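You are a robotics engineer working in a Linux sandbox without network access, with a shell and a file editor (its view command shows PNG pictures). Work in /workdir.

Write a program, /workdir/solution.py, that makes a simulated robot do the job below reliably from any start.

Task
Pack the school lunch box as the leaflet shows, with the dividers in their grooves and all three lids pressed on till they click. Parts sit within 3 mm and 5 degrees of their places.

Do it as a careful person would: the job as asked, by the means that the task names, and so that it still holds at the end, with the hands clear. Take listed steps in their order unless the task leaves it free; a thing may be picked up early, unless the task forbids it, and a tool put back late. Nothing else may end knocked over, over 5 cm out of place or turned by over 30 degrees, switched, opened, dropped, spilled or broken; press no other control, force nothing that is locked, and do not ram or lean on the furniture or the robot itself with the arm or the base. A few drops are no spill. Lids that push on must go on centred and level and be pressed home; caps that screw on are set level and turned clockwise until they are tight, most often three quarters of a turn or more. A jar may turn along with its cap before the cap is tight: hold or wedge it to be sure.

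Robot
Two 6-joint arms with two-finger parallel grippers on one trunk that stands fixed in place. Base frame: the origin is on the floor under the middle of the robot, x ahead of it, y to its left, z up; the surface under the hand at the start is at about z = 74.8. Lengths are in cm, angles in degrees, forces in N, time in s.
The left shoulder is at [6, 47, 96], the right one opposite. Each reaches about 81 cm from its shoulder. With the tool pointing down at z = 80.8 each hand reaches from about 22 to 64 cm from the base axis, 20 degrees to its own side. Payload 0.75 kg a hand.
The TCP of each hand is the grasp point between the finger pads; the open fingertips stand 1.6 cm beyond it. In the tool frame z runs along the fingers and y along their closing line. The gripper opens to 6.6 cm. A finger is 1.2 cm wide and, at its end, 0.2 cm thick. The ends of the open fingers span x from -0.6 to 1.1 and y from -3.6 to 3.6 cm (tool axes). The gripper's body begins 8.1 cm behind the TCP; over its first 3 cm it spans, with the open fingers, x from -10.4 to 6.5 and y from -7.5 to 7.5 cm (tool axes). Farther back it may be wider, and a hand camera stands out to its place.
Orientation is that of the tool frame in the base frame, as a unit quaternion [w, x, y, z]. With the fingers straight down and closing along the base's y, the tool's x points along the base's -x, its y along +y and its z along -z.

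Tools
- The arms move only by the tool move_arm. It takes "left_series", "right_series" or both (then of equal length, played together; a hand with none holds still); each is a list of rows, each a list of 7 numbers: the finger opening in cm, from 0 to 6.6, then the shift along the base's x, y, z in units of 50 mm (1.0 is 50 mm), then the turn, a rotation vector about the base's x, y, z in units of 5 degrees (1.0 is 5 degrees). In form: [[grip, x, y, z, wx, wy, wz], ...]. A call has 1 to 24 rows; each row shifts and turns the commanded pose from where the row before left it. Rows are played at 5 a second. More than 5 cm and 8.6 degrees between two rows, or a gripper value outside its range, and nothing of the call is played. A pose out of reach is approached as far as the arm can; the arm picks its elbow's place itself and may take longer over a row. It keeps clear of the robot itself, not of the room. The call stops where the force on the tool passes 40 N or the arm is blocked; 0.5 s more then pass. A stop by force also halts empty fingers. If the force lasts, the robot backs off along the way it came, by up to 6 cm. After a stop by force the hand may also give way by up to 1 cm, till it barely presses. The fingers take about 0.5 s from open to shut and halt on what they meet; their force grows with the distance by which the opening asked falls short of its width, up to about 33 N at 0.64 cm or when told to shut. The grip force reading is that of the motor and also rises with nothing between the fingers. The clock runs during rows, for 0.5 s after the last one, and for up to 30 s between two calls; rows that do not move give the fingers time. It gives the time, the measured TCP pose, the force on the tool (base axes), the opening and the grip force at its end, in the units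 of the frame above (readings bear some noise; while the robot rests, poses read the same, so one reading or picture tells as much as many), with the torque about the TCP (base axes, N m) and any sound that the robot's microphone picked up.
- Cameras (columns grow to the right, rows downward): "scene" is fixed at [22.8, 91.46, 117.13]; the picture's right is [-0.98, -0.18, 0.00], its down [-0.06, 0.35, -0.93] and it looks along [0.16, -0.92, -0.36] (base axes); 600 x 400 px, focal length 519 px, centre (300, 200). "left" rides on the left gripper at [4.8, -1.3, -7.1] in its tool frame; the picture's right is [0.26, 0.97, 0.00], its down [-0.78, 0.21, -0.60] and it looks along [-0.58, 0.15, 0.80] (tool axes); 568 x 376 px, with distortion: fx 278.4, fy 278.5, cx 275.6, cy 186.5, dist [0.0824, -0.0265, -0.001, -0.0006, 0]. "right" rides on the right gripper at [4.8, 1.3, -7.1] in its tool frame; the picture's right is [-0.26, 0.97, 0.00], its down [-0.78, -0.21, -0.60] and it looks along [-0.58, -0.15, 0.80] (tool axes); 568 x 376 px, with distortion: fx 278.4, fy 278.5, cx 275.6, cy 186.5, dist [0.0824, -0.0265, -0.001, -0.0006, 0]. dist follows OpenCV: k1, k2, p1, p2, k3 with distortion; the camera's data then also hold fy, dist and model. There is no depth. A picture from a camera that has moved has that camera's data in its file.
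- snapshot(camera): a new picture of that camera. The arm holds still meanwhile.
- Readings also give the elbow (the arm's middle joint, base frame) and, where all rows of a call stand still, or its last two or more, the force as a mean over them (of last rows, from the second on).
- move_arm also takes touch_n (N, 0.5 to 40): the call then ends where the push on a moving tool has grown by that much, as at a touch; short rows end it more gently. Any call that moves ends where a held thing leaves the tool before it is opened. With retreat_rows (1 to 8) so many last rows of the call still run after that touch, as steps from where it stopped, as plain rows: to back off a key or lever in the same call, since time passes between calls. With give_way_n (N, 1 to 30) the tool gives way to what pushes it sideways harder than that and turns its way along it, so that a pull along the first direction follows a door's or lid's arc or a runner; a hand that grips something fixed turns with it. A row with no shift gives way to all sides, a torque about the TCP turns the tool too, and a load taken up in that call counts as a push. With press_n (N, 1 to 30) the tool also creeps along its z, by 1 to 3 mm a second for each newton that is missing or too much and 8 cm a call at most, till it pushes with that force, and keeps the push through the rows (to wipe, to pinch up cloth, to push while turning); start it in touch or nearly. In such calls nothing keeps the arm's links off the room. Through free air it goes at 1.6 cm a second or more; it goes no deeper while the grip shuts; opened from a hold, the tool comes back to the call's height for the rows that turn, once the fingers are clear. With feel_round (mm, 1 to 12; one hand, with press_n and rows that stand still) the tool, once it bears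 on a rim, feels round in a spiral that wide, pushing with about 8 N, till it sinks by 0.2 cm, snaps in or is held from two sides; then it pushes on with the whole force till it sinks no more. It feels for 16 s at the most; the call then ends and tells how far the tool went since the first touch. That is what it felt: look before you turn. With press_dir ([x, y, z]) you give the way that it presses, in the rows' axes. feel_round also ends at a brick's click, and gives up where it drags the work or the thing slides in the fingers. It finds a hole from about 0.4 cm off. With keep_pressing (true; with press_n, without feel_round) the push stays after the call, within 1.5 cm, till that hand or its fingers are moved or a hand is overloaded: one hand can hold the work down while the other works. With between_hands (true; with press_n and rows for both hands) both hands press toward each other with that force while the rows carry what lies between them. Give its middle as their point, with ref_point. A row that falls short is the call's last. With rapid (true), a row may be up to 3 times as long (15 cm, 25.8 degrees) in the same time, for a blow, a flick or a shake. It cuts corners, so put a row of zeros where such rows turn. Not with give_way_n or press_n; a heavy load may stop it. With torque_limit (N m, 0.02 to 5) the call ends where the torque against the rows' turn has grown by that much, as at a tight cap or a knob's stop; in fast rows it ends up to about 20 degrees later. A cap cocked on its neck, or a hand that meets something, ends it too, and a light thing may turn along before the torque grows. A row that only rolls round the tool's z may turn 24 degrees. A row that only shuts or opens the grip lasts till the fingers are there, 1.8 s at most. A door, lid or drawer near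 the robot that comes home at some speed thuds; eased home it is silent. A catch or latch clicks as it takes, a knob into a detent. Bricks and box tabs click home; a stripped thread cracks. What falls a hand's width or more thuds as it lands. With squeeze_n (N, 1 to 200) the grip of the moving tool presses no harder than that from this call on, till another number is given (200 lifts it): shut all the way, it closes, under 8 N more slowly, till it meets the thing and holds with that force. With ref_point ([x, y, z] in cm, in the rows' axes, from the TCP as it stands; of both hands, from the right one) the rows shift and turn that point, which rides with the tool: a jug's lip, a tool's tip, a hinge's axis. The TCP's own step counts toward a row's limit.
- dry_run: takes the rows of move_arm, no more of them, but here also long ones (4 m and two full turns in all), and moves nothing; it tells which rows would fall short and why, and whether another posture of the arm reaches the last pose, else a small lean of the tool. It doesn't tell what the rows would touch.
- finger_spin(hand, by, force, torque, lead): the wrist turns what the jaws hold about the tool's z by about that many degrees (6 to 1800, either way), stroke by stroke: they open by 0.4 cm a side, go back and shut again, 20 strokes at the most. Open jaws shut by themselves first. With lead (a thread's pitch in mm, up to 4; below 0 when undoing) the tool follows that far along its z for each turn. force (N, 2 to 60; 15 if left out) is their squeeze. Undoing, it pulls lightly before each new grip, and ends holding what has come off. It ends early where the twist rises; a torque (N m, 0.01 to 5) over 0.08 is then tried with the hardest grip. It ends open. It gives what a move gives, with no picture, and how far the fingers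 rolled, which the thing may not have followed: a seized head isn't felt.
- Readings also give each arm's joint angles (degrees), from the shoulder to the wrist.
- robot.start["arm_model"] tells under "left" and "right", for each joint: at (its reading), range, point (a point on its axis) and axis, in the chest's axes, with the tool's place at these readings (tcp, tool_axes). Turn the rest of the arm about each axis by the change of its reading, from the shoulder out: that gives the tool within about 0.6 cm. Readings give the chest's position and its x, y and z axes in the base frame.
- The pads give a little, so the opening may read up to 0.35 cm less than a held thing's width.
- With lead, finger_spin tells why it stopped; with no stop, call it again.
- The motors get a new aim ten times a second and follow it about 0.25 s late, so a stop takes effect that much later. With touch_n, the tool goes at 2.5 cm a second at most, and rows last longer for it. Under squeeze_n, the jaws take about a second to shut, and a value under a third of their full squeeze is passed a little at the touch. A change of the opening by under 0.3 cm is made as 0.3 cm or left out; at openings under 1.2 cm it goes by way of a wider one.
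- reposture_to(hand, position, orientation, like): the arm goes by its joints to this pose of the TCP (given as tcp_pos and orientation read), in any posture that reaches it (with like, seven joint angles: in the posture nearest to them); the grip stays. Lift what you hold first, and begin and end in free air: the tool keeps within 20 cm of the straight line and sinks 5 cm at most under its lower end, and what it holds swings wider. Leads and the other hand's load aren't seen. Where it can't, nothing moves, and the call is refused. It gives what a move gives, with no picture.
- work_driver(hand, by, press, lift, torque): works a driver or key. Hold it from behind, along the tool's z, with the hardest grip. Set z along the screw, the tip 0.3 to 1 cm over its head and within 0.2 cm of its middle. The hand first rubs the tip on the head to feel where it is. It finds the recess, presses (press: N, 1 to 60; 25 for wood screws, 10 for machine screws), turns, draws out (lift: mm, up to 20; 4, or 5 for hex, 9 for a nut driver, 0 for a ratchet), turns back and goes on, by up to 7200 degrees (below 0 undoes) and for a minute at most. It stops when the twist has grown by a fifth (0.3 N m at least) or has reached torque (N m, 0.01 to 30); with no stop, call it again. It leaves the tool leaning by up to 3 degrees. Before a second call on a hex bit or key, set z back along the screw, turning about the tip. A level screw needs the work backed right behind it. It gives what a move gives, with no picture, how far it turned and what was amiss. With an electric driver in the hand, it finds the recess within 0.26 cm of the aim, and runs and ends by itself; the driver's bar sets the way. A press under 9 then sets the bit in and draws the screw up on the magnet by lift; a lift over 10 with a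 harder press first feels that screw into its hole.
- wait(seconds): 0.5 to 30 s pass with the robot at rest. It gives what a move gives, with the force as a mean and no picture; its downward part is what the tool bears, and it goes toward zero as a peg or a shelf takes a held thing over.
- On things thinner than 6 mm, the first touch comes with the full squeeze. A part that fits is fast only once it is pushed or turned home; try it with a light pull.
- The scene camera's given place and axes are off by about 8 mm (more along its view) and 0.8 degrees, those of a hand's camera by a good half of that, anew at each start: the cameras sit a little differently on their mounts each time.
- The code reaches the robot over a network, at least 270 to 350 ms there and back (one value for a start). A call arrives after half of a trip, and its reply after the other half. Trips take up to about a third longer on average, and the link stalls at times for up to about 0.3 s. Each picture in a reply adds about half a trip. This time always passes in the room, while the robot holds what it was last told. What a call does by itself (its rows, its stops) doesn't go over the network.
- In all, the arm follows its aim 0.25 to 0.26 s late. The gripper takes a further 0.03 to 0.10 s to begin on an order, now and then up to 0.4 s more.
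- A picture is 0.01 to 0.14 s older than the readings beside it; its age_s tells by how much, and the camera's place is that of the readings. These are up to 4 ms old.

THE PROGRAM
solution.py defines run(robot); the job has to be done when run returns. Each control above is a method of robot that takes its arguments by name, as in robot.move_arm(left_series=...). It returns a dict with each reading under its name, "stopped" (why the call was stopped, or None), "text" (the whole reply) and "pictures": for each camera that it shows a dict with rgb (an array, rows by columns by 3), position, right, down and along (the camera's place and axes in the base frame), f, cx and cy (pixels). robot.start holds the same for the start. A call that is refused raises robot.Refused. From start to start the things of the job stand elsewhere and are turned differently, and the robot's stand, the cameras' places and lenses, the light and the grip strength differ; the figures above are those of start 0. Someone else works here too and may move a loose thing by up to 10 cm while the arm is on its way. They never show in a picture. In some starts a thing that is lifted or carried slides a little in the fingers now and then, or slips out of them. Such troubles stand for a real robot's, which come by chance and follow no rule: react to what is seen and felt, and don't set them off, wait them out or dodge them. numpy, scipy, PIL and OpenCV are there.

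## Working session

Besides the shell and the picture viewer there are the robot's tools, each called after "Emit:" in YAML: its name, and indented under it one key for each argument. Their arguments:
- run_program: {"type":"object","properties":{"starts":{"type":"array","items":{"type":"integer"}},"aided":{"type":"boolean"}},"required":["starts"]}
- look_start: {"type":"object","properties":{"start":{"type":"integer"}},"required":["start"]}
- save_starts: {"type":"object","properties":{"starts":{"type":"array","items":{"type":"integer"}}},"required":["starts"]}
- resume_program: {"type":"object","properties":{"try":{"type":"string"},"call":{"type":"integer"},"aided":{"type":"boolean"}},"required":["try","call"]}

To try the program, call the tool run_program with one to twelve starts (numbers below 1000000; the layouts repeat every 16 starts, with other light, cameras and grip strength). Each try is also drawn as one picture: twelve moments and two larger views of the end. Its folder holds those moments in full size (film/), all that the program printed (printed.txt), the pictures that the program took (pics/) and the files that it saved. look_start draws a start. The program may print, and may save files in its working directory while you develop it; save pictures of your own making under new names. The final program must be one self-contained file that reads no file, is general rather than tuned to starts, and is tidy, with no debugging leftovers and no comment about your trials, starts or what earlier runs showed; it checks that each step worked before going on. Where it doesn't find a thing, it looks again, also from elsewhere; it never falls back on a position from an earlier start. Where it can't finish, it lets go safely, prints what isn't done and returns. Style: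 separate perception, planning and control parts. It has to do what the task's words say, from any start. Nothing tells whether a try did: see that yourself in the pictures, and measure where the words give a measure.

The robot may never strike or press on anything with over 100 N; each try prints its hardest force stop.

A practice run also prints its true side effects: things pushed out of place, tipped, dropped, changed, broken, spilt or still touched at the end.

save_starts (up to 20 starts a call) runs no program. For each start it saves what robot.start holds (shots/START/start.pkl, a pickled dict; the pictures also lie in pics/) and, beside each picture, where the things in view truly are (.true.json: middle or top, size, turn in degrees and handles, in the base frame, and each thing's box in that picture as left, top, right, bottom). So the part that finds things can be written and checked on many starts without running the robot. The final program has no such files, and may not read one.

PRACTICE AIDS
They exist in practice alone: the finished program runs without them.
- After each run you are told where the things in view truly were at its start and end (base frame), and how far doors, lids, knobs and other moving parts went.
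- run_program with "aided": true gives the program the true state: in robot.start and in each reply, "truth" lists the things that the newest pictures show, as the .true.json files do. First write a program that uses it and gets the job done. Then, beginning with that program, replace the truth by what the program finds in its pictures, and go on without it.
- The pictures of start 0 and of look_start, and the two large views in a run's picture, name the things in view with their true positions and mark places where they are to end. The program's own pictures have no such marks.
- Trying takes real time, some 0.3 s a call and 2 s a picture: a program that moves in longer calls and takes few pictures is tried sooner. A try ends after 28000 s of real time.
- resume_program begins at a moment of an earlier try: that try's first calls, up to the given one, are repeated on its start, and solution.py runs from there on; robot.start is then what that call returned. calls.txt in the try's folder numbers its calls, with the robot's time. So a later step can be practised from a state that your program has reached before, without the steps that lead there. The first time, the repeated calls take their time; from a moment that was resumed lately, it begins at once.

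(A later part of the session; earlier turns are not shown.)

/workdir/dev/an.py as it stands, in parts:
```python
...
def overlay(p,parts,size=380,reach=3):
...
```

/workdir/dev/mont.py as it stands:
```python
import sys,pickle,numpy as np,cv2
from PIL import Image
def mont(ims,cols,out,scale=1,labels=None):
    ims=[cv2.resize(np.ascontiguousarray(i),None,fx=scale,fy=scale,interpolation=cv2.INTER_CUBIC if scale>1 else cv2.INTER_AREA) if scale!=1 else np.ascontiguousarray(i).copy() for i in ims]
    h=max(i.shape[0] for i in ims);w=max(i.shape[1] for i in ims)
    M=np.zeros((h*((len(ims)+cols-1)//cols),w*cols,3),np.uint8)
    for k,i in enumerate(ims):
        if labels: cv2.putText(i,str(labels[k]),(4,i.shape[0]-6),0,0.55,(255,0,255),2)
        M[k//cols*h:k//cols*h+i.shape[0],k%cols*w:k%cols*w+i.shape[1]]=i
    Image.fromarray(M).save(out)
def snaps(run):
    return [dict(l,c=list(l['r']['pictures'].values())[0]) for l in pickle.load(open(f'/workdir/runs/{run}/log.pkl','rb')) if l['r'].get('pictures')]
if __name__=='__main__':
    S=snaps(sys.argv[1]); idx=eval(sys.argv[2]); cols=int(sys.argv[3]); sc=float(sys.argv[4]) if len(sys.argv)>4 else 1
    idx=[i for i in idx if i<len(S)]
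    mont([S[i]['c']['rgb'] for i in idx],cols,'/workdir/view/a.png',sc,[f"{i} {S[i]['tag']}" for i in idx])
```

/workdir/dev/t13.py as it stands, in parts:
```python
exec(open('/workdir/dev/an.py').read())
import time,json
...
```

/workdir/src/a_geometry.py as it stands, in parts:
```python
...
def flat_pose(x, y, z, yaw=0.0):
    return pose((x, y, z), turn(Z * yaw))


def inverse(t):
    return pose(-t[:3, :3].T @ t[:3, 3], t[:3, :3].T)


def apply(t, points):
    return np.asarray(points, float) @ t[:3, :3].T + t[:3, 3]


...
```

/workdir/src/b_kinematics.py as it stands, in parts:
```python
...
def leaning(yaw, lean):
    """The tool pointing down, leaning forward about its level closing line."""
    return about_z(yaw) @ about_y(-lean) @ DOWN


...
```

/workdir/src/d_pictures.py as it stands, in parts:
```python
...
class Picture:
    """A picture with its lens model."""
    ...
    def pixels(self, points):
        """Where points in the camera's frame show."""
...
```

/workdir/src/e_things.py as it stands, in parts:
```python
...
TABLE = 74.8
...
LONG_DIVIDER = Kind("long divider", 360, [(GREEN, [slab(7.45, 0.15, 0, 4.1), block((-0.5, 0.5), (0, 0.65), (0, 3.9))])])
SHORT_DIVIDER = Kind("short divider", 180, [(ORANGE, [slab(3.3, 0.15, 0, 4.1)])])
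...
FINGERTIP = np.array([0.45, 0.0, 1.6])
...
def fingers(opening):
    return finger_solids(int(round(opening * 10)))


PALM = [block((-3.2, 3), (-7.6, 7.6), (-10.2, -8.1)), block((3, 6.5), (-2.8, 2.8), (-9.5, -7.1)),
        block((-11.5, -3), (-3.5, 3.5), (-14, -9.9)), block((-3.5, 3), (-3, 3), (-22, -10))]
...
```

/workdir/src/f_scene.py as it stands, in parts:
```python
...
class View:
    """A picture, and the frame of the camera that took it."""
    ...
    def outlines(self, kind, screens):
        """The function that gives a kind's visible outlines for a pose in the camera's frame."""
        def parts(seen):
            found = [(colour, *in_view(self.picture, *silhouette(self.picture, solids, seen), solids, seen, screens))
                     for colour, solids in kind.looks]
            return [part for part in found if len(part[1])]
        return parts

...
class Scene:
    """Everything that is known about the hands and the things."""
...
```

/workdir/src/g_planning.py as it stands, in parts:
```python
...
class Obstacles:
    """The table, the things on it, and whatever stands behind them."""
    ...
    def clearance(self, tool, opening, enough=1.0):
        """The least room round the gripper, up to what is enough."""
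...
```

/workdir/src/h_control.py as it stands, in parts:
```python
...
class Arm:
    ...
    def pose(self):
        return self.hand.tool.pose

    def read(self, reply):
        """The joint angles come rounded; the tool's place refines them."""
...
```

```bash
cd /workdir && cat src/i_skills.py; cat dev/an.py
```

```text
# =============================================================================
# Control: looking, taking, setting down and pressing
# =============================================================================
class Trouble(Exception):
    """A step didn't work out."""


def other(side):
    return SIDES[1 - SIDES.index(side)]


class Mover:
    """Moves the two arms about without touching anything, and takes their pictures."""

    def __init__(self, robot, scene):
        self.robot, self.scene = robot, scene
        self.arms = {side: Arm(robot, hand) for side, hand in scene.hands.items()}

    def check(self, arm, stopped):
        if stopped:
            raise Trouble(f"the {arm.side} arm was stopped: {stopped}")

    def go(self, arm, tool, pace=1.0):
        self.check(arm, arm.go(tool, pace))

    def cruising_height(self, arm, tool):
        """The TCP's height at which the hand and its load pass over everything."""
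        tops = [apply(thing.pose, thing.kind.wire)[:, 2].max() for thing in self.scene.known()
                if thing is not arm.hand.held]
        points = np.vstack([solid.corners for solid in gripper(OPEN)])
        if arm.hand.held:
            points = np.vstack([points, apply(arm.hand.held.local, arm.hand.held.kind.wire)])
        return max(tops + [TABLE + 6.2]) + 1.8 - (points @ tool[2, :3]).min()

    def rise(self, arm, height=0.0):
        height = max(height, self.cruising_height(arm, arm.pose))
        if arm.pose[2, 3] < height - 0.5:
            self.go(arm, shifted(arm.pose, Z * (height - arm.pose[2, 3])), 1.5)
        if arm.adrift:
            arm.anchor(tool_at(arm.side, arm.joints.aim(arm.hand.flange.readings, 0)))

    def travel(self, arm, tool):
        """Go up, over and down to a pose; the other arm makes way if it has to."""
        height = max(self.cruising_height(arm, arm.pose), self.cruising_height(arm, tool))
        self.rise(arm, height)
        over = shifted(tool, Z * max(0, height - tool[2, 3]))
        path = self.route(arm, over)
        idle = self.arms[other(arm.side)]
        if not all(arms_apart(arm.side, step, idle.side, idle.pose) for step in path[::2] + [tool]):
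            self.park(idle)
        self.check(arm, arm.follow(path, 2.5 if arm.hand.held else 3.5))
        if over[2, 3] > tool[2, 3]:
            self.go(arm, tool, 1.5)

    def route(self, arm, goal):
        """A free way to a pose: the direct one, or one that draws the hand in first."""
        obstacles = Obstacles(self.scene)
        for share in (0, 0.25, 0.5):
            ends = [shifted(end, share * (SHOULDERS[arm.side] + 20 * X - end[:3, 3]) * [1, 1, 0])
                    for end in (arm.pose, goal)]
            middle = sweep(arm.side, *ends)
            if middle and all(obstacles.clearance(step, OPEN) > 0.3 for step in middle[1:-1:2]):
                return line(arm.pose, ends[0])[:-1] + middle + line(ends[1], goal)[1:]
        raise Trouble(f"the {arm.side} arm has no free way")

    def park(self, arm):
        sign = 1 if arm.side == "left" else -1
        home = pose((28, 38 * sign, 103), leaning(-20 * sign, 0))
        if gap(arm.pose, home)[0] > 2:
            self.rise(arm)
            self.check(arm, arm.follow(self.route(arm, home)))

    def view(self, arm):
        self.last_picture = self.robot.snapshot(camera=arm.side)["pictures"][arm.side]
        picture, hand = Picture(self.last_picture), arm.hand
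        hand.read(joints_for(arm.side, picture.given @ inverse(camera_mount(arm.side))))
        self.scene.belief.doubt(hand.flex, [0.03, 0.03, 0.03, 0.06, 0.06, 0.06])
        return View(self.scene, picture, hand.camera)

    def view_from(self, arm, target, distance, swing, lean, row=130):
        """A view of a target, or None if the arm can't get there."""
        tool = viewpoint(arm.hand, target, distance, swing, lean, row)
        if (posture_cost(arm.side, tool, 0) > 4 or tool[2, 3] < self.cruising_height(arm, tool) + 1
                or Obstacles(self.scene).clearance(tool, OPEN) < 1):
            return None
        self.travel(arm, tool)
        return self.view(arm)


class Surveyor:
    """Finds the things, and how the arms' readings are off."""
    ROUND_THE_BOX = [(34, 5, 10), (26, 37, 5), (26, -38, 10), (30, -13, -10), (24, 0, 25), (32, 42, 22),
                     (27, 17, -5), (30, -53, 20), (33, -23, 25), (34, 0, 25), (30, 17, 28), (38, 0, 25),
                     (37, 20, 30), (37, -20, 30), (43, 0, 22), (43, 30, 25), (43, -30, 25)]
    OVER_A_SIDE = [((-2, 29), 40, 0, 0), ((-13, 18), 32, 0, -10), ((-10, 36), 32, -35, -10), ((7, 27), 32, 20, 12),
                   ((-13, 2), 32, 0, 5), ((-2, 27), 36, -50, 0), ((-4, 30), 36, 50, 0), ((4, 40), 30, 0, 10),
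                   ((0, 0), 36, 0, 15), ((-12, 48), 30, 30, -10), ((-12, 28), 26, 60, 0), ((8, 12), 34, 0, 22)]

    def __init__(self, mover):
        self.mover, self.scene = mover, mover.scene
        self.middle = None

    def find_box(self):
        box = self.scene.box
        box.sightings = 0
        for (x, y), swing, side in itertools.product([(46, 0), (46, 20), (46, -20), (58, 0), (34, 0)], (0, 35), SIDES):
            view = self.mover.view_from(self.mover.arms[side], np.array([x, y, TABLE]), 42, swing, 12, 150)
            if view:
                self.scene.search(view, [box], np.array([x, y]), 35)
            if box.sightings:
                return side
        raise Trouble("the box isn't to be seen")

    def calibrate(self, arm):
        """Pictures of the box from several sides tell where the hand's camera and fingers truly are."""
        pictures, sightings, located = [], 0, False
        for distance, swing, lean in self.ROUND_THE_BOX:
            view = self.mover.view_from(arm, self.scene.box.place + Z, distance, swing, lean)
            if view:
                sightings += bool(self.scene.follow(view, self.scene.box))
                self.scene.note_table_edge(view)
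                pictures.append(self.mover.last_picture)
                located = located or (len(pictures) > 3 and self.scene.locate_fingers(arm.hand, pictures))
            if sightings > 4 and located:
                return
        if sightings < 2:
            raise Trouble(f"the {arm.side} hand can't be calibrated on the box")

    def begin(self):
        for arm in self.mover.arms.values():
            self.mover.park(arm)
        first = self.find_box()
        for side in (first, other(first)):
            self.calibrate(self.mover.arms[side])
        self.middle = self.scene.box.place
        self.look_around(self.scene.mats)
        self.look_around(self.scene.parts)

    def look_around(self, things, near=None):
        """View the table from one place after another, till each thing has been seen twice."""
        scene = self.scene
        places = [(side, self.middle + (x, y * sign, 2), *manner) for (x, y), *manner in self.OVER_A_SIDE
                  for side, sign in (("left", 1), ("right", -1))]
        if near is not None:
            places = [(side, np.r_[near[:2], TABLE + 2], *manner) for manner in self.ROUND_THE_BOX[:12:3]
                      for side in [SIDES[int(near[1] < 0)]]] + places
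        for side, target, *manner in places:
            view = self.mover.view_from(self.mover.arms[side], target, *manner, 160)
            if not view:
                continue
            for thing in scene.known():
                if scene.track(view, thing) is False and thing in things and not thing.parent:
                    thing.sightings = max(min(thing.sightings, 3) - 2, 0)
            scene.search(view, [thing for thing in things if not thing.sightings], target, 35)
            scene.note_table_edge(view)
            if all(thing.sightings > 1 for thing in things):
                break
        return all(thing.sightings for thing in things)


class Handler:
    """Takes things, sets them down, drags and presses them."""

    def __init__(self, mover):
        self.mover, self.scene, self.arms = mover, mover.scene, mover.arms

    def look(self, arm, *things):
        """Track the box, some things and their neighbours; tells of each of these things whether it showed."""
        view, scene = self.mover.view(arm), self.scene
        self.last_view = view
        near = [thing for thing in scene.parts if thing.sightings and thing not in things
                and np.linalg.norm(thing.place - things[0].place) < thing.kind.radius + 11]
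        seen = {thing: scene.follow(view, thing) for thing in dict.fromkeys([scene.box, *things, *near])}
        return [seen[thing] for thing in things]

    def post(self, arm, points):
        """Bring the idle hand to where it can watch, unless it sees well enough already."""
        idle = self.arms[other(arm.side)]
        tool = plan_post(self.scene, idle.hand, arm.hand, points)
        if tool is None:
            self.mover.park(idle)
            return None
        distance, angle = gap(idle.pose, tool)
        if distance > 1.5 or angle > 5:
            self.mover.rise(idle)
            path = self.mover.route(idle, tool)
            if not all(arms_apart(idle.side, step, arm.side, arm.pose) for step in path[::2]):
                self.mover.park(idle)
                path = self.mover.route(idle, tool)
            self.mover.check(idle, idle.follow(path))
        return idle

    def close_in(self, thing, grasp):
        """Bring the open fingers round a thing, looking twice on the way; False if the grasp no longer fits."""
        arm, grip, planned = self.arms[grasp.side], GRIPS[thing.kind], grasp.tool_on(thing)
        self.mover.rise(arm)
        arm.set_grip(grip.opening, squeeze_n=200)
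        clear = thing.kind.height - grip.height + grip.depth + 1.2
        self.mover.travel(arm, shifted(planned, Z * RISE))
        for height in (clear, 0):
            seen, = self.look(arm, thing)
            if height and thing is not self.scene.box and not thing.parent:
                self.scene.reconsider(self.last_view, thing)
            if seen is False:
                raise Lost(thing)
            tool = grasp.tool_on(thing)
            distance, angle = gap(tool, planned)
            if distance > 1.5 or angle > 10 or Obstacles(self.scene, [thing]).clearance(tool, grip.opening) < -0.15:
                return False
            self.mover.go(arm, shifted(tool, Z * height))
        return True

    def shut(self, arm, thing):
        grip = GRIPS[thing.kind]
        arm.set_grip(0, 9 if grip.squeeze < 20 else 4, squeeze_n=grip.squeeze)
        if not max(grip.width - 0.7, 0.08) < arm.hand.opening < grip.width + 0.45:
            arm.set_grip(grip.opening, 4)
            raise Trouble(f"the fingers didn't close on the {thing.kind.name}")

    def take(self, thing, grasp):
        """Grip a thing and lift it; False if it has to be planned anew."""
        arm = self.arms[grasp.side]
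        if not self.close_in(thing, grasp):
            return False
        self.shut(arm, thing)
        off = step_of(grasp.hold @ inverse(arm.pose) @ thing.pose @ grasp.first_turn) * [1, 0, 1, 0, 1, 0]
        self.scene.belief.reset(thing, arm.hand.tool, inverse(grasp.hold) @ nudge(off), [0.12, 0.05, 0.12, 0.6, 1.5, 0.6])
        arm.hand.held, thing.packed = thing, False
        self.mover.go(arm, shifted(arm.pose, Z * 2.0), 0.7)
        self.check_hold(arm)
        return True

    def check_hold(self, arm):
        thing = arm.hand.held
        seen, = self.look(arm, thing)
        if arm.hand.opening < max(GRIPS[thing.kind].width - 1.5, 0.05):
            raise Trouble(f"the {thing.kind.name} slipped out")
        return seen

    def servo(self, arm, goal, offset, tolerance, watcher):
        """Bring the held thing to a pose in a goal's frame, by what both cameras show."""
        thing = arm.hand.held
        for attempt in range(4):
            for eye in [arm] + [watcher] * (watcher is not None):
                self.look(eye, thing)
            miss = step_of(inverse(goal.pose @ offset) @ thing.pose)
            if max(np.abs(miss[:2]).max(), abs(miss[2]) / 2, np.abs(miss[3:]).max() * DEG * thing.kind.radius) < tolerance:
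                break
            if attempt < 3:
                self.mover.go(arm, goal.pose @ offset @ inverse(thing.local), 0.5)
        return miss

    def carry(self, arm, goal, offset):
        """Take the held thing to a pose in a goal's frame, where the other hand can watch it."""
        thing = arm.hand.held
        tool = goal.pose @ offset @ inverse(thing.local)
        self.mover.travel(arm, shifted(tool, Z * max(self.mover.cruising_height(arm, tool) - tool[2, 3], 0)))
        watcher = self.post(arm, apply(goal.pose @ offset, thing.kind.wire[::10])) if goal.base else None
        if watcher:
            self.look(watcher, thing)
        self.check_hold(arm)
        tool = goal.pose @ offset @ inverse(thing.local)
        if posture_cost(arm.side, tool, 2) == np.inf:
            raise Trouble(f"the place of the {thing.kind.name} is out of reach now")
        if np.linalg.norm((tool - arm.pose)[:2, 3]) > 0.7:
            self.mover.travel(arm, tool)
        else:
            self.mover.go(arm, tool)
        return watcher

    def let_go(self, arm, goal, fall):
        """Open the fingers a little and draw them up; the thing is then believed at its goal's height."""
        thing, grip = arm.hand.held, GRIPS[arm.hand.held.kind]
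        off = step_of(inverse(goal.pose) @ thing.pose) * [1, 1, 0, 0, 0, 1]
        arm.set_grip(grip.release, 5)
        arm.hand.held = None
        slack = 0.1 + 0.1 * fall
        self.scene.belief.reset(thing, goal.base, goal.local @ nudge(off), [slack, slack, 0.15, 1, 1, 1 + fall])
        self.mover.go(arm, shifted(arm.pose, Z * 3.0), 0.7)
        self.mover.rise(arm)

    def set_down(self, arm, goal, over, tolerance=0.1):
        """Lower the held thing from a height over its goal as far as the fingers fit, and let go."""
        thing, grip = arm.hand.held, GRIPS[arm.hand.held.kind]
        watcher = self.carry(arm, goal, pose(Z * over))
        if goal.base:
            self.servo(arm, goal, pose(Z * over), max(tolerance, 0.15), watcher)
        fall = min(Obstacles(self.scene).drop(goal.pose @ inverse(thing.local), grip.release), over)
        if goal.base and fall + 0.6 < over:
            self.mover.go(arm, goal.pose @ pose(Z * (fall + 0.5)) @ inverse(thing.local), 0.7)
            self.servo(arm, goal, pose(Z * (fall + 0.5)), tolerance, watcher)
        self.mover.go(arm, goal.pose @ pose(Z * (fall + 0.08)) @ inverse(thing.local), 0.5)
        self.let_go(arm, goal, fall)
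        return watcher

    def slot_in(self, arm, goal):
        """Put a divider in its grooves: one corner goes first and feels for the wall, which lines up the other."""
        thing = arm.hand.held
        half, rim = thing.kind.wire[:, 0].max(), BOX.height - BOX_FLOOR
        if thing.kind is LONG_DIVIDER:
            lead = np.sign(goal.pose[0, 0])
        else:
            lead = np.sign(goal.local[1, 0] * goal.local[1, 3])

        def tipped(angle, past, depth):
            """The leading edge is that far past its place where it crosses the rim, and that deep under it."""
            return (pose((lead * (half + past), 0, rim), about_y(lead * angle)) @ pose((-lead * half, 0, -depth)))

        angle = 0.65 / half / DEG
        watcher = self.carry(arm, goal, tipped(angle, -0.2, -0.6))
        self.servo(arm, goal, tipped(angle, -0.2, -0.6), 0.1, watcher)
        to_tool = inverse(thing.local)
        self.mover.go(arm, goal.pose @ tipped(angle, -0.15, 0.7) @ to_tool, 0.4)
        steps = [tipped(angle, 0.25, 0.7), tipped(angle / 2, 0.33, 0.75), tipped(0, 0.38, 0.9), tipped(0, 0.33, 1.6)]
        self.mover.check(arm, arm.follow([arm.pose] + [goal.pose @ step @ to_tool for step in steps], 0.15, False))
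        self.scene.belief.doubt(self.scene.box, [0.25, 0.25, 0, 0, 0, 0.7])
        self.scene.belief.doubt(thing, [0.05, 0, 0.05, 0, 1.0, 0])
        for eye in [watcher] * (watcher is not None) + [arm]:
            self.look(eye, thing)
        miss = step_of(inverse(goal.pose) @ thing.pose)
        if abs(miss[4]) * DEG * half > 0.3 or miss[2] > rim - 1.0 or abs(miss[1]) > 0.35:
            raise Trouble(f"the {thing.kind.name} missed its grooves")
        self.mover.check(arm, arm.go(shifted(arm.pose, Z * (0.1 - miss[2])), 0.5, free=False))
        self.let_go(arm, goal, 0)
        return watcher

    def drag(self, goal):
        """Slide the box to a goal by one of its walls."""
        box = self.scene.box
        for _ in range(3):
            grasp = plan_drag(self.scene, goal)
            if grasp and self.close_in(box, grasp):
                break
        else:
            raise Trouble("the box can't be gripped")
        arm = self.arms[grasp.side]
        self.shut(arm, box)
        on_hand = inverse(arm.pose) @ box.pose
        stopped = arm.go(goal @ inverse(on_hand), 0.8, free=False)
        reached = arm.pose @ on_hand
        self.scene.belief.reset(box, None, flat_pose(*reached[:2, 3], TABLE, yaw_of(reached)), Scene.FLAT * [1, 1, 1, 1, 1, 0.6])
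        arm.set_grip(GRIPS[BOX].opening, 4)
        self.mover.check(arm, stopped)
        self.mover.rise(arm)
        self.inspect(box)

    def inspect(self, *things):
        """Look at things in or near the box with both hands; tells how often each showed, less how often not."""
        counts = np.zeros(len(things))
        for arm in self.arms.values():
            self.mover.rise(arm)
        for arm in self.arms.values():
            for distance, swing, lean in [(24, 0, 0), (26, 0, 12), (30, 0, 20), (36, 0, 25), (42, 0, 25)]:
                tool = viewpoint(arm.hand, things[0].middle, distance, swing, lean, 150)
                if posture_cost(arm.side, tool, 0) < 3:
                    self.mover.travel(arm, tool)
                    counts += [{True: 1, False: -1, None: 0}[seen] for seen in self.look(arm, *things)]
                    break
        return counts

    def press(self, thing, point, forces):
        """Press on a point of a thing with shut fingers, harder each time, till it clicks."""
        plan = plan_touch(self.scene, apply(thing.pose, point), [thing])
        if plan is None:
            raise Trouble(f"the {thing.kind.name} can't be reached for pressing")
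        arm, on_thing = self.arms[plan[0]], inverse(thing.pose) @ plan[1]
        self.mover.rise(arm)
        arm.set_grip(0, squeeze_n=200)
        self.mover.travel(arm, shifted(plan[1], Z * 1.5))
        self.look(arm, thing)
        self.mover.go(arm, shifted(thing.pose @ on_thing, Z * 0.4), 0.5)
        arm.go(shifted(thing.pose @ on_thing, Z * -0.15), 0.3, free=False)
        clicks = arm.clicks
        for force in forces:
            if arm.push(force) or arm.clicks > clicks:
                break
        self.scene.belief.doubt(thing, [0.1, 0.1, 0.3, 2, 2, 0])
        self.mover.go(arm, shifted(arm.pose, Z * 2.0), 0.7)
        self.mover.rise(arm)
        arm.set_grip(OPEN)
        return arm.clicks > clicks


class Lost(Trouble):
    """A thing isn't where it was."""

    def __init__(self, thing):
        super().__init__(f"the {thing.kind.name} isn't where it was")
        self.thing = thing
import sys,os,pickle; sys.path.insert(0,'/workdir/dev')
for f in sorted(os.listdir('/workdir/src')):
    if f.endswith('.py'): exec(compile(open(f'/workdir/src/{f}').read(),f,'exec'))
from mont import mont, snaps
np.set_printoptions(precision=2,suppress=True,linewidth=180)
def rect(s,o,u,v,w,h,res=40,frame=np.eye(4)):
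    p=Picture(s['c']); U,V=np.meshgrid((np.arange(w*res)+.5)/res-w/2,(np.arange(h*res)+.5)/res-h/2)
    P=np.asarray(o)+U[...,None]*np.asarray(u)+V[...,None]*np.asarray(v)
    m=p.pixels(apply(inverse(s['cam'])@frame,P)).astype(np.float32)
    return cv2.remap(s['c']['rgb'],m[...,0],m[...,1],cv2.INTER_CUBIC)
def gam(im,g=.55): return (255*(im/255.)**g).astype(np.uint8)
def overlay(p,parts,size=380,reach=3):
    px=np.vstack([q[2] for q in parts]) if parts else np.array([[100,100],[400,300.]])
    lo,hi=px.min(0)-10,px.max(0)+10; k=size/(hi-lo).max(); M=np.array([[k,0,-k*lo[0]],[0,k,-k*lo[1]]])
    im=cv2.warpAffine(gam(p.rgb,.75),M,(size,size),flags=cv2.INTER_CUBIC)
    for c,P,x,n in parts:
        e=find_edges(p,c,x,n,reach)
        for a,b in zip(x,e):
            cv2.circle(im,tuple(np.round((a-lo)*k*8).astype(int).tolist()),10,(0,255,0) if abs(b)<1.5 else (255,0,0),-1,cv2.LINE_AA,3)
    return im
```

```bash
cd /workdir && ls runs/010_start5 runs/010_start5/film | head -50; cat truths.txt | head -40; ls shots/0 shots/0/pics; grep -n -i "snap\b\|click" runs/010_start5/calls.txt | grep -v snapshot | head
```

```text
runs/010_start5:
calls.txt
film
film.png
log.pkl
notes.txt
pics
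printed.txt
solution.py

runs/010_start5/film:
00_0s.png
01_45s.png
02_94s.png
03_164s.png
04_236s.png
05_335s.png
06_463s.png
07_643s.png
08_838s.png
09_1034s.png
10_1208s.png
11_1369s.png
== start 0 [32.07, 15.08, 106.51] [38.95, -15.09, 96.67] [ 22.8   91.46 117.13] [ 0.1646 -0.9184 -0.3599] [0.01, -0.01, 96.01]
    chocolate muffin   [41.6, -30.5, 78.3] [5.4, 5.4, 4.7] -90.0 0 {}
    freezer block      [57.5, -20.4, 76.8] [5.4, 13.6, 1.6] 0.0 0 {}
    grey snack board   [46.2, -26.2, 75.4] [27.0, 29.0, 1.2] -90.0 0 {}
    long divider       [34.7, 38.8, 78.0] [0.8, 14.9, 4.1] 0.0 0 {}
    long divider       [39.0, 38.8, 78.0] [0.8, 14.9, 4.1] 0.0 0 {}
    lunch box lid      [51.4, 33.8, 78.5] [22.3, 16.3, 5.0] -90.0 0 {}
    purple pot lid     [31.0, -27.2, 76.4] [5.7, 5.7, 1.2] 133.0 21 {}
    purple snack pot   [49.0, -16.4, 78.5] [5.5, 5.5, 5.0] -90.0 0 {}
    sandwich quarter   [33.2, -6.5, 76.2] [5.2, 6.2, 2.8] 9.0 0 {}
    sandwich quarter   [35.2, -36.7, 77.4] [5.2, 6.2, 2.8] -90.0 0 {}
    satsuma            [41.6, -21.9, 78.0] [5.4, 5.4, 4.1] -90.0 0 {}
    short divider      [34.4, 24.6, 78.0] [0.3, 6.6, 4.1] 0.0 0 {}
    short divider      [38.7, 24.6, 78.0] [0.3, 6.6, 4.1] 0.0 0 {}
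    teal lunch box     [46.2, 3.8, 77.1] [22.4, 16.4, 4.6] -90.0 0 {}
    yellow pot lid     [49.0, -36.0, 76.6] [5.7, 5.7, 1.2] -90.0 0 {}
    yellow snack pot   [49.0, -26.2, 78.5] [5.5, 5.5, 5.0] -90.0 0 {}
== start 1 [34.57, 23.63, 103.65] [34.06, -9.61, 99.46] [ 22.23 101.07 112.88] [ 0.1736 -0.9343 -0.3114] [-0.01, -0.01, 95.99]
    chocolate muffin   [32.3, -16.7, 78.3] [5.4, 5.4, 4.7] -159.0 0 {}
    freezer block      [56.5, -10.6, 76.8] [5.4, 13.6, 1.6] 0.0 0 {}
    grey snack board   [45.2, -16.4, 75.4] [27.0, 29.0, 1.2] -90.0 0 {}
    long divider       [34.7, 48.8, 78.0] [0.8, 14.9, 4.1] 0.0 0 {}
    long divider       [39.0, 48.8, 78.0] [0.8, 14.9, 4.1] 0.0 0 {}
    lunch box lid      [51.4, 43.8, 78.5] [22.3, 16.3, 5.0] -90.0 0 {}
    purple pot lid     [56.6, -26.2, 76.6] [5.7, 5.7, 1.2] -90.0 0 {}
    purple snack pot   [48.0, -6.6, 78.5] [5.5, 5.5, 5.0] -90.0 0 {}
    sandwich quarter   [30.5, -31.3, 77.1] [5.2, 6.2, 2.8] 174.0 17 {}
    sandwich quarter   [31.6, -3.4, 77.4] [5.2, 6.2, 2.8] -43.0 0 {}
    satsuma            [40.6, -12.1, 78.0] [5.4, 5.4, 4.1] -90.0 0 {}
    short divider      [34.4, 34.6, 78.0] [0.3, 6.6, 4.1] 0.0 0 {}
    short divider      [38.7, 34.6, 78.0] [0.3, 6.6, 4.1] 0.0 0 {}
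    teal lunch box     [46.2, 13.8, 77.1] [22.4, 16.4, 4.6] -90.0 0 {}
    yellow pot lid     [48.1, -26.2, 76.6] [5.7, 5.7, 1.2] -90.0 0 {}
    yellow snack pot   [48.0, -16.4, 78.5] [5.5, 5.5, 5.0] -90.0 0 {}
== start 2 [27.57, 9.14, 107.1] [43.98, -25.12, 98.92] [  6.29  89.43 121.1 ] [ 0.407  -0.8317 -0.3776] [0.01, -0.0, 95.99]
    chocolate muffin   [38.6, -15.1, 78.3] [5.4, 5.4, 4.7] 20.0 0 {}
    freezer block      [62.5, -20.4, 76.8] [5.4, 13.6, 1.6] 0.0 0 {}
    grey snack board   [51.2, -26.2, 75.4] [27.0, 29.0, 1.2] -90.0 0 {}
    long divider       [39.2, 40.6, 78.0] [0.8, 14.9, 4.1] -2.0 0 {}
    long divider       [43.5, 40.4, 78.0] [0.8, 14.9, 4.1] -2.0 0 {}
shots/0:
pics
start.pkl

shots/0/pics:
000_left.json
000_left.png
000_left.true.json
000_right.json
000_right.png
000_right.true.json
000_scene.json
000_scene.png
000_scene.true.json
```

View /workdir/runs/010_start5/film.png

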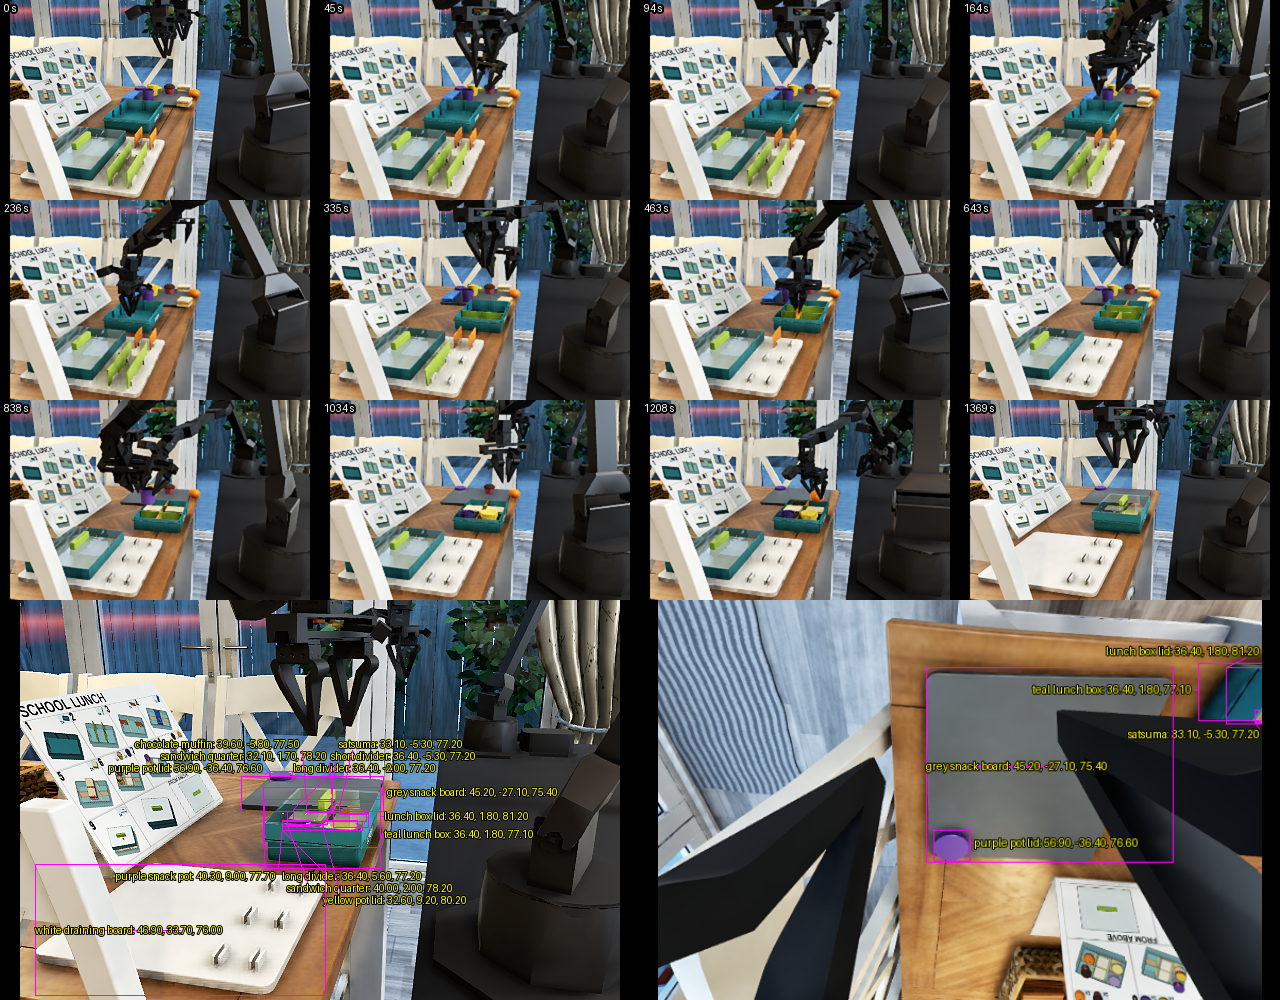

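```bash
cd /workdir && cat > dev/u1.py <<'EOF'
exec(open('/workdir/dev/an.py').read())
def load(run):
    L=pickle.load(open(f'/workdir/runs/{run}/log.pkl','rb'))
    for s in L: s['c']['rgb']=cv2.imdecode(s['c']['rgb'],1)
    return L
def sheet(ims,cols,name,scale=1):
    ims=[cv2.resize(i,None,fx=scale,fy=scale,interpolation=cv2.INTER_AREA) if scale!=1 else i for i in ims]
    h=max(i.shape[0] for i in ims); w=max(i.shape[1] for i in ims)
    ims=[np.pad(i,((0,h-i.shape[0]),(0,w-i.shape[1]),(0,0))) for i in ims]
    while len(ims)%cols: ims.append(np.zeros_like(ims[0]))
    im=np.vstack([np.hstack(ims[k:k+cols]) for k in range(0,len(ims),cols)])
    cv2.imwrite(f'/workdir/tmp/{name}.png',im[...,::-1])
def label(im,t):
    im=np.ascontiguousarray(im).astype(np.uint8).copy(); cv2.putText(im,str(t),(4,18),0,.6,(255,255,0),2); return im
def wires(s,im=None,kinds=None):
    p=Picture(s['c']); im=(s['c']['rgb'] if im is None else im).copy()
    K={k.name:k for k in globals().values() if isinstance(k,Kind)}
    for n,P,k in s['things']:
        if k and (kinds is None or n in kinds):
            a=apply(inverse(s['cam'])@P,K[n].wire); a=a[a[:,2]>1]
            for x in p.pixels(a[::3]):
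                if abs(x).max()<2000: cv2.circle(im,tuple(np.round(x).astype(int).tolist()),0,(255,0,0),-1)
    return im
EOF
mkdir -p tmp; python3 -c "
exec(open('dev/u1.py').read())
L=load('010_start5')
sheet([label(wires(L[i]),i) for i in (11,12,14,16,20,173)],2,'a')
"
```

```text
(no output)
```

View /workdir/tmp/a.png

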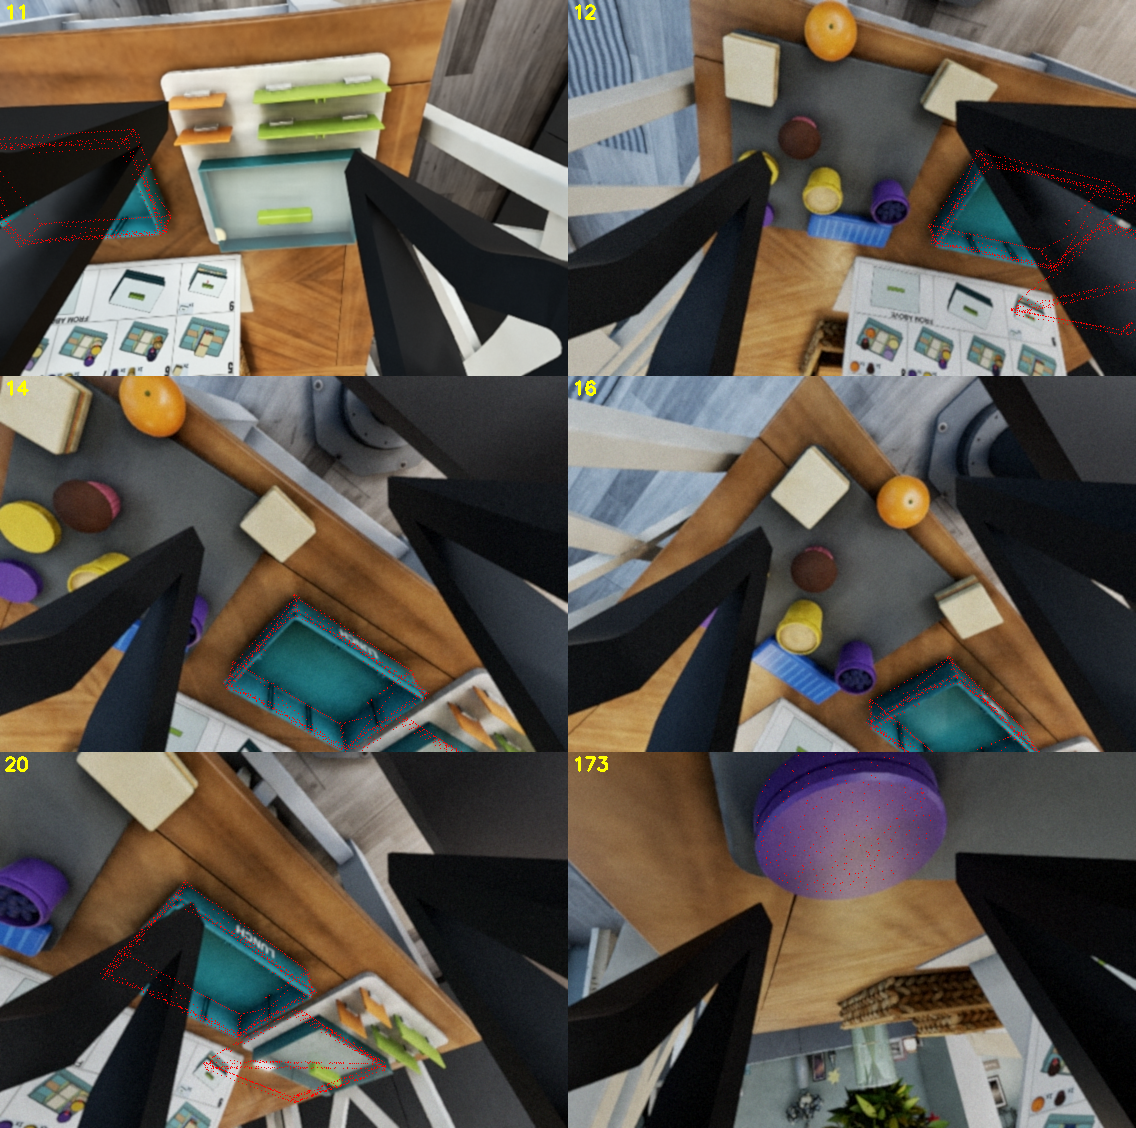

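```bash
cd /workdir && cat >> dev/u1.py <<'EOF'
KINDS={k.name:k for k in list(globals().values()) if isinstance(k,Kind)}
NAMES={'lunch box':'teal lunch box','sandwich':'sandwich quarter','purple pot':'purple snack pot','yellow pot':'yellow snack pot','muffin':'chocolate muffin','box lid':'lunch box lid'}
class FakeHand: pass
def parts_of(s,idx,P=None):
    n,Q,_=s['things'][idx]; P=Q if P is None else P; p=Picture(s['c'])
    bodies=[(t,fingers(o)+(PALM if k!=s['side'] else [])) for k,(t,o) in s['tools'].items()]
    bodies+=[(q,KINDS[m].body) for j,(m,q,k) in enumerate(s['things']) if k and j!=idx and m!='mat']
    screens=[(inverse(a)@s['cam'],b) for a,b in bodies]
    return p,View(None,p,None).outlines(KINDS[n],screens)(inverse(s['cam'])@P)
EOF
python3 -c "
exec(open('dev/u1.py').read())
L=load('010_start5')
print([ (i,t[0]) for i,t in enumerate(L[0]['things'])])
ims=[]
for i,idx in [(113,8),(115,8),(119,8),(120,8),(128,9),(132,9),(133,9),(140,9),(191,14),(195,14),(201,14),(204,14)]:
    ims.append(label(overlay(*parts_of(L[i],idx),size=320),i))
sheet(ims,4,'a')
"
```

```text
[(0, 'lunch box'), (1, 'mat'), (2, 'mat'), (3, 'long divider'), (4, 'long divider'), (5, 'short divider'), (6, 'short divider'), (7, 'freezer block'), (8, 'sandwich'), (9, 'sandwich'), (10, 'purple pot'), (11, 'yellow pot'), (12, 'purple pot lid'), (13, 'yellow pot lid'), (14, 'muffin'), (15, 'satsuma'), (16, 'box lid')]
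```

View /workdir/tmp/a.png

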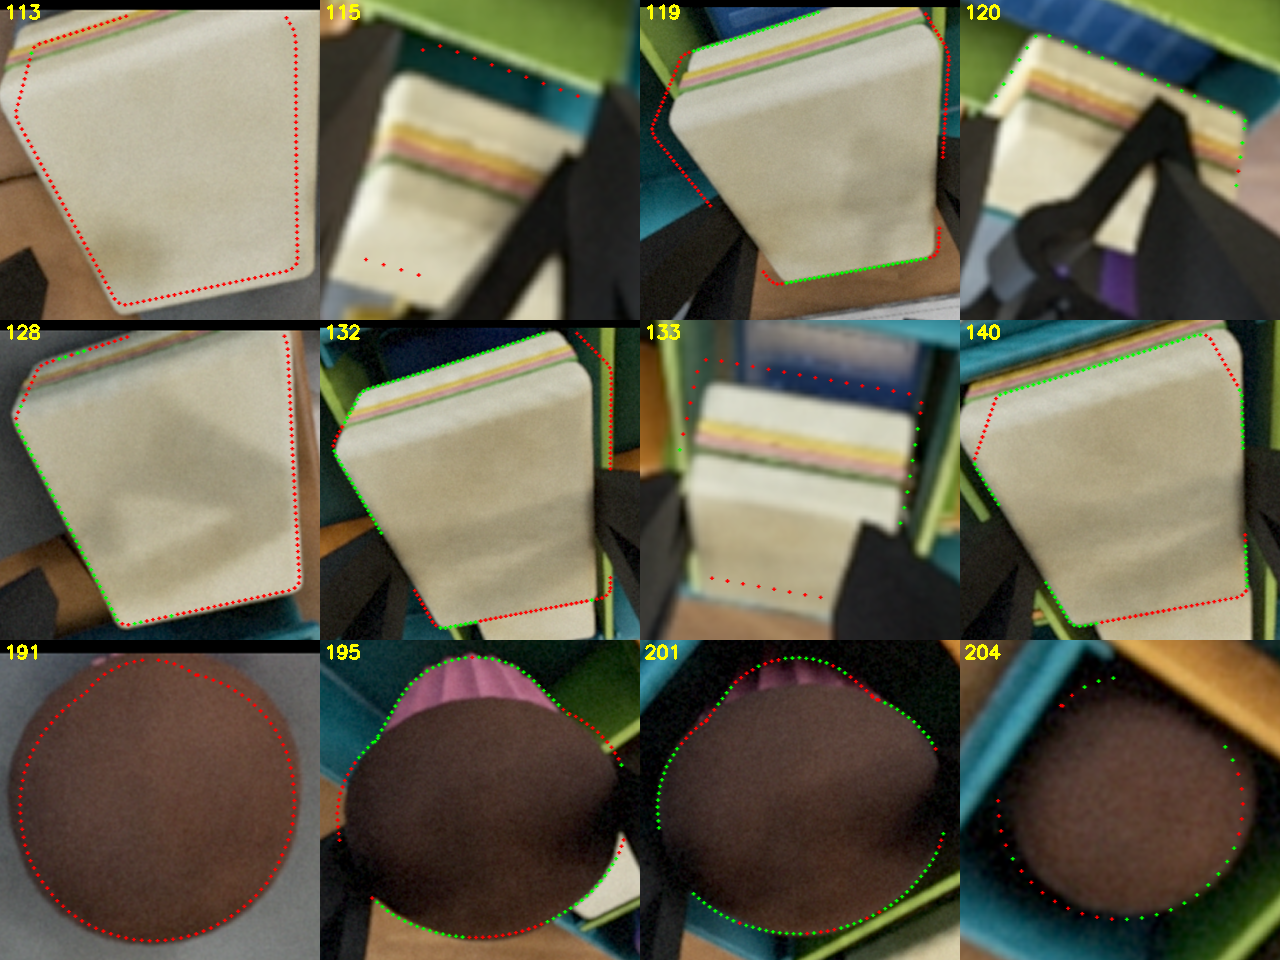

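```bash
cd /workdir && python3 -c "
exec(open('dev/u1.py').read())
L=load('010_start5')
ims=[]
for i in (226,227,232,237):
    s=dict(L[i]); 
    p,a=parts_of(s,16); _,b=parts_of(s,0)
    ims.append(label(overlay(p,a+b,size=600),i))
sheet(ims,2,'a')
"
```

```text
(no output)
```

View /workdir/tmp/a.png

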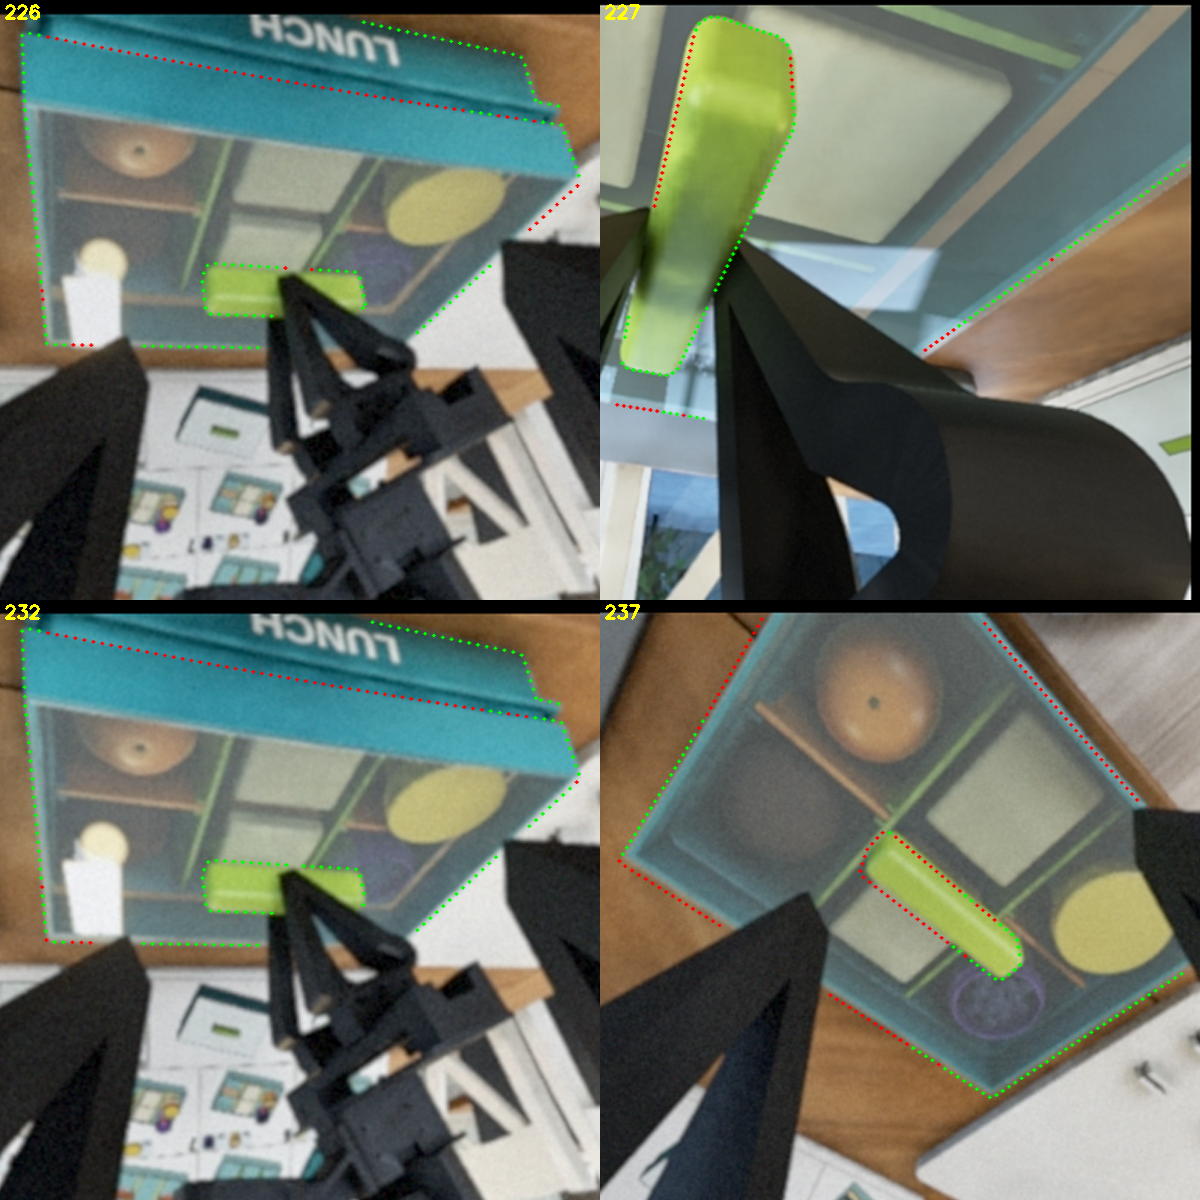

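```bash
cd /workdir && cat > dev/u2.py <<'EOF'
exec(open('/workdir/dev/an.py').read())
sc=Scene([LONG_DIVIDER,LONG_DIVIDER,SHORT_DIVIDER,SHORT_DIVIDER])
sc.box.local=flat_pose(40,0,TABLE); sc.box.sightings=1
for t,(x,y,a) in zip(sc.parts,[(0,3.6,0),(0,-3.6,180),(0,7.125,90),(0,-7.125,90)]): t.local=flat_pose(40+x,y,TABLE+.33,a); t.sightings=1
ob=Obstacles(sc)
def tip(x,y,op,yaw,lean):
    R=leaning(yaw,lean)
    for z in np.arange(4.8,0.3,-.05):
        if ob.clearance(pose(np.array([40+x,y,TABLE+z])-R@FINGERTIP,R),op,.2)<0.0: return z+.05
    return .3
for op in (5.2,5.4,5.6,5.8,6.0,6.3,6.6):
    print(op,'side', [(min((round(tip(-3.83,-7.13,op,yaw,lean),2),yaw) for yaw in range(0,181,15))) for lean in (0,15,30)], 'mid',[round(tip(3.5,0,op,0,l),2) for l in (0,15,30)])
EOF
python3 dev/u2.py | sed 's/np.float64//g'
```

```text
5.2 side [((1.95), 135), ((2.5), 90), ((3.0), 90)] mid [(2.55), (2.8), (3.15)]
5.4 side [((2.2), 135), ((2.75), 90), ((3.1), 90)] mid [(2.8), (3.05), (3.45)]
5.6 side [((2.35), 45), ((2.9), 120), ((3.4), 90)] mid [(3.05), (3.3), (3.5)]
5.8 side [((2.35), 45), ((2.95), 120), ((3.45), 90)] mid [(3.3), (3.45), (3.8)]
6.0 side [((2.6), 45), ((3.2), 120), ((3.7), 90)] mid [(3.55), (3.7), (3.9)]
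6.3 side [((2.8), 135), ((3.4), 135), ((3.75), 120)] mid [(3.9), (4.05), (4.25)]
6.6 side [((2.95), 135), ((3.6), 120), ((4.0), 135)] mid [(4.25), (4.35), (4.45)]
```

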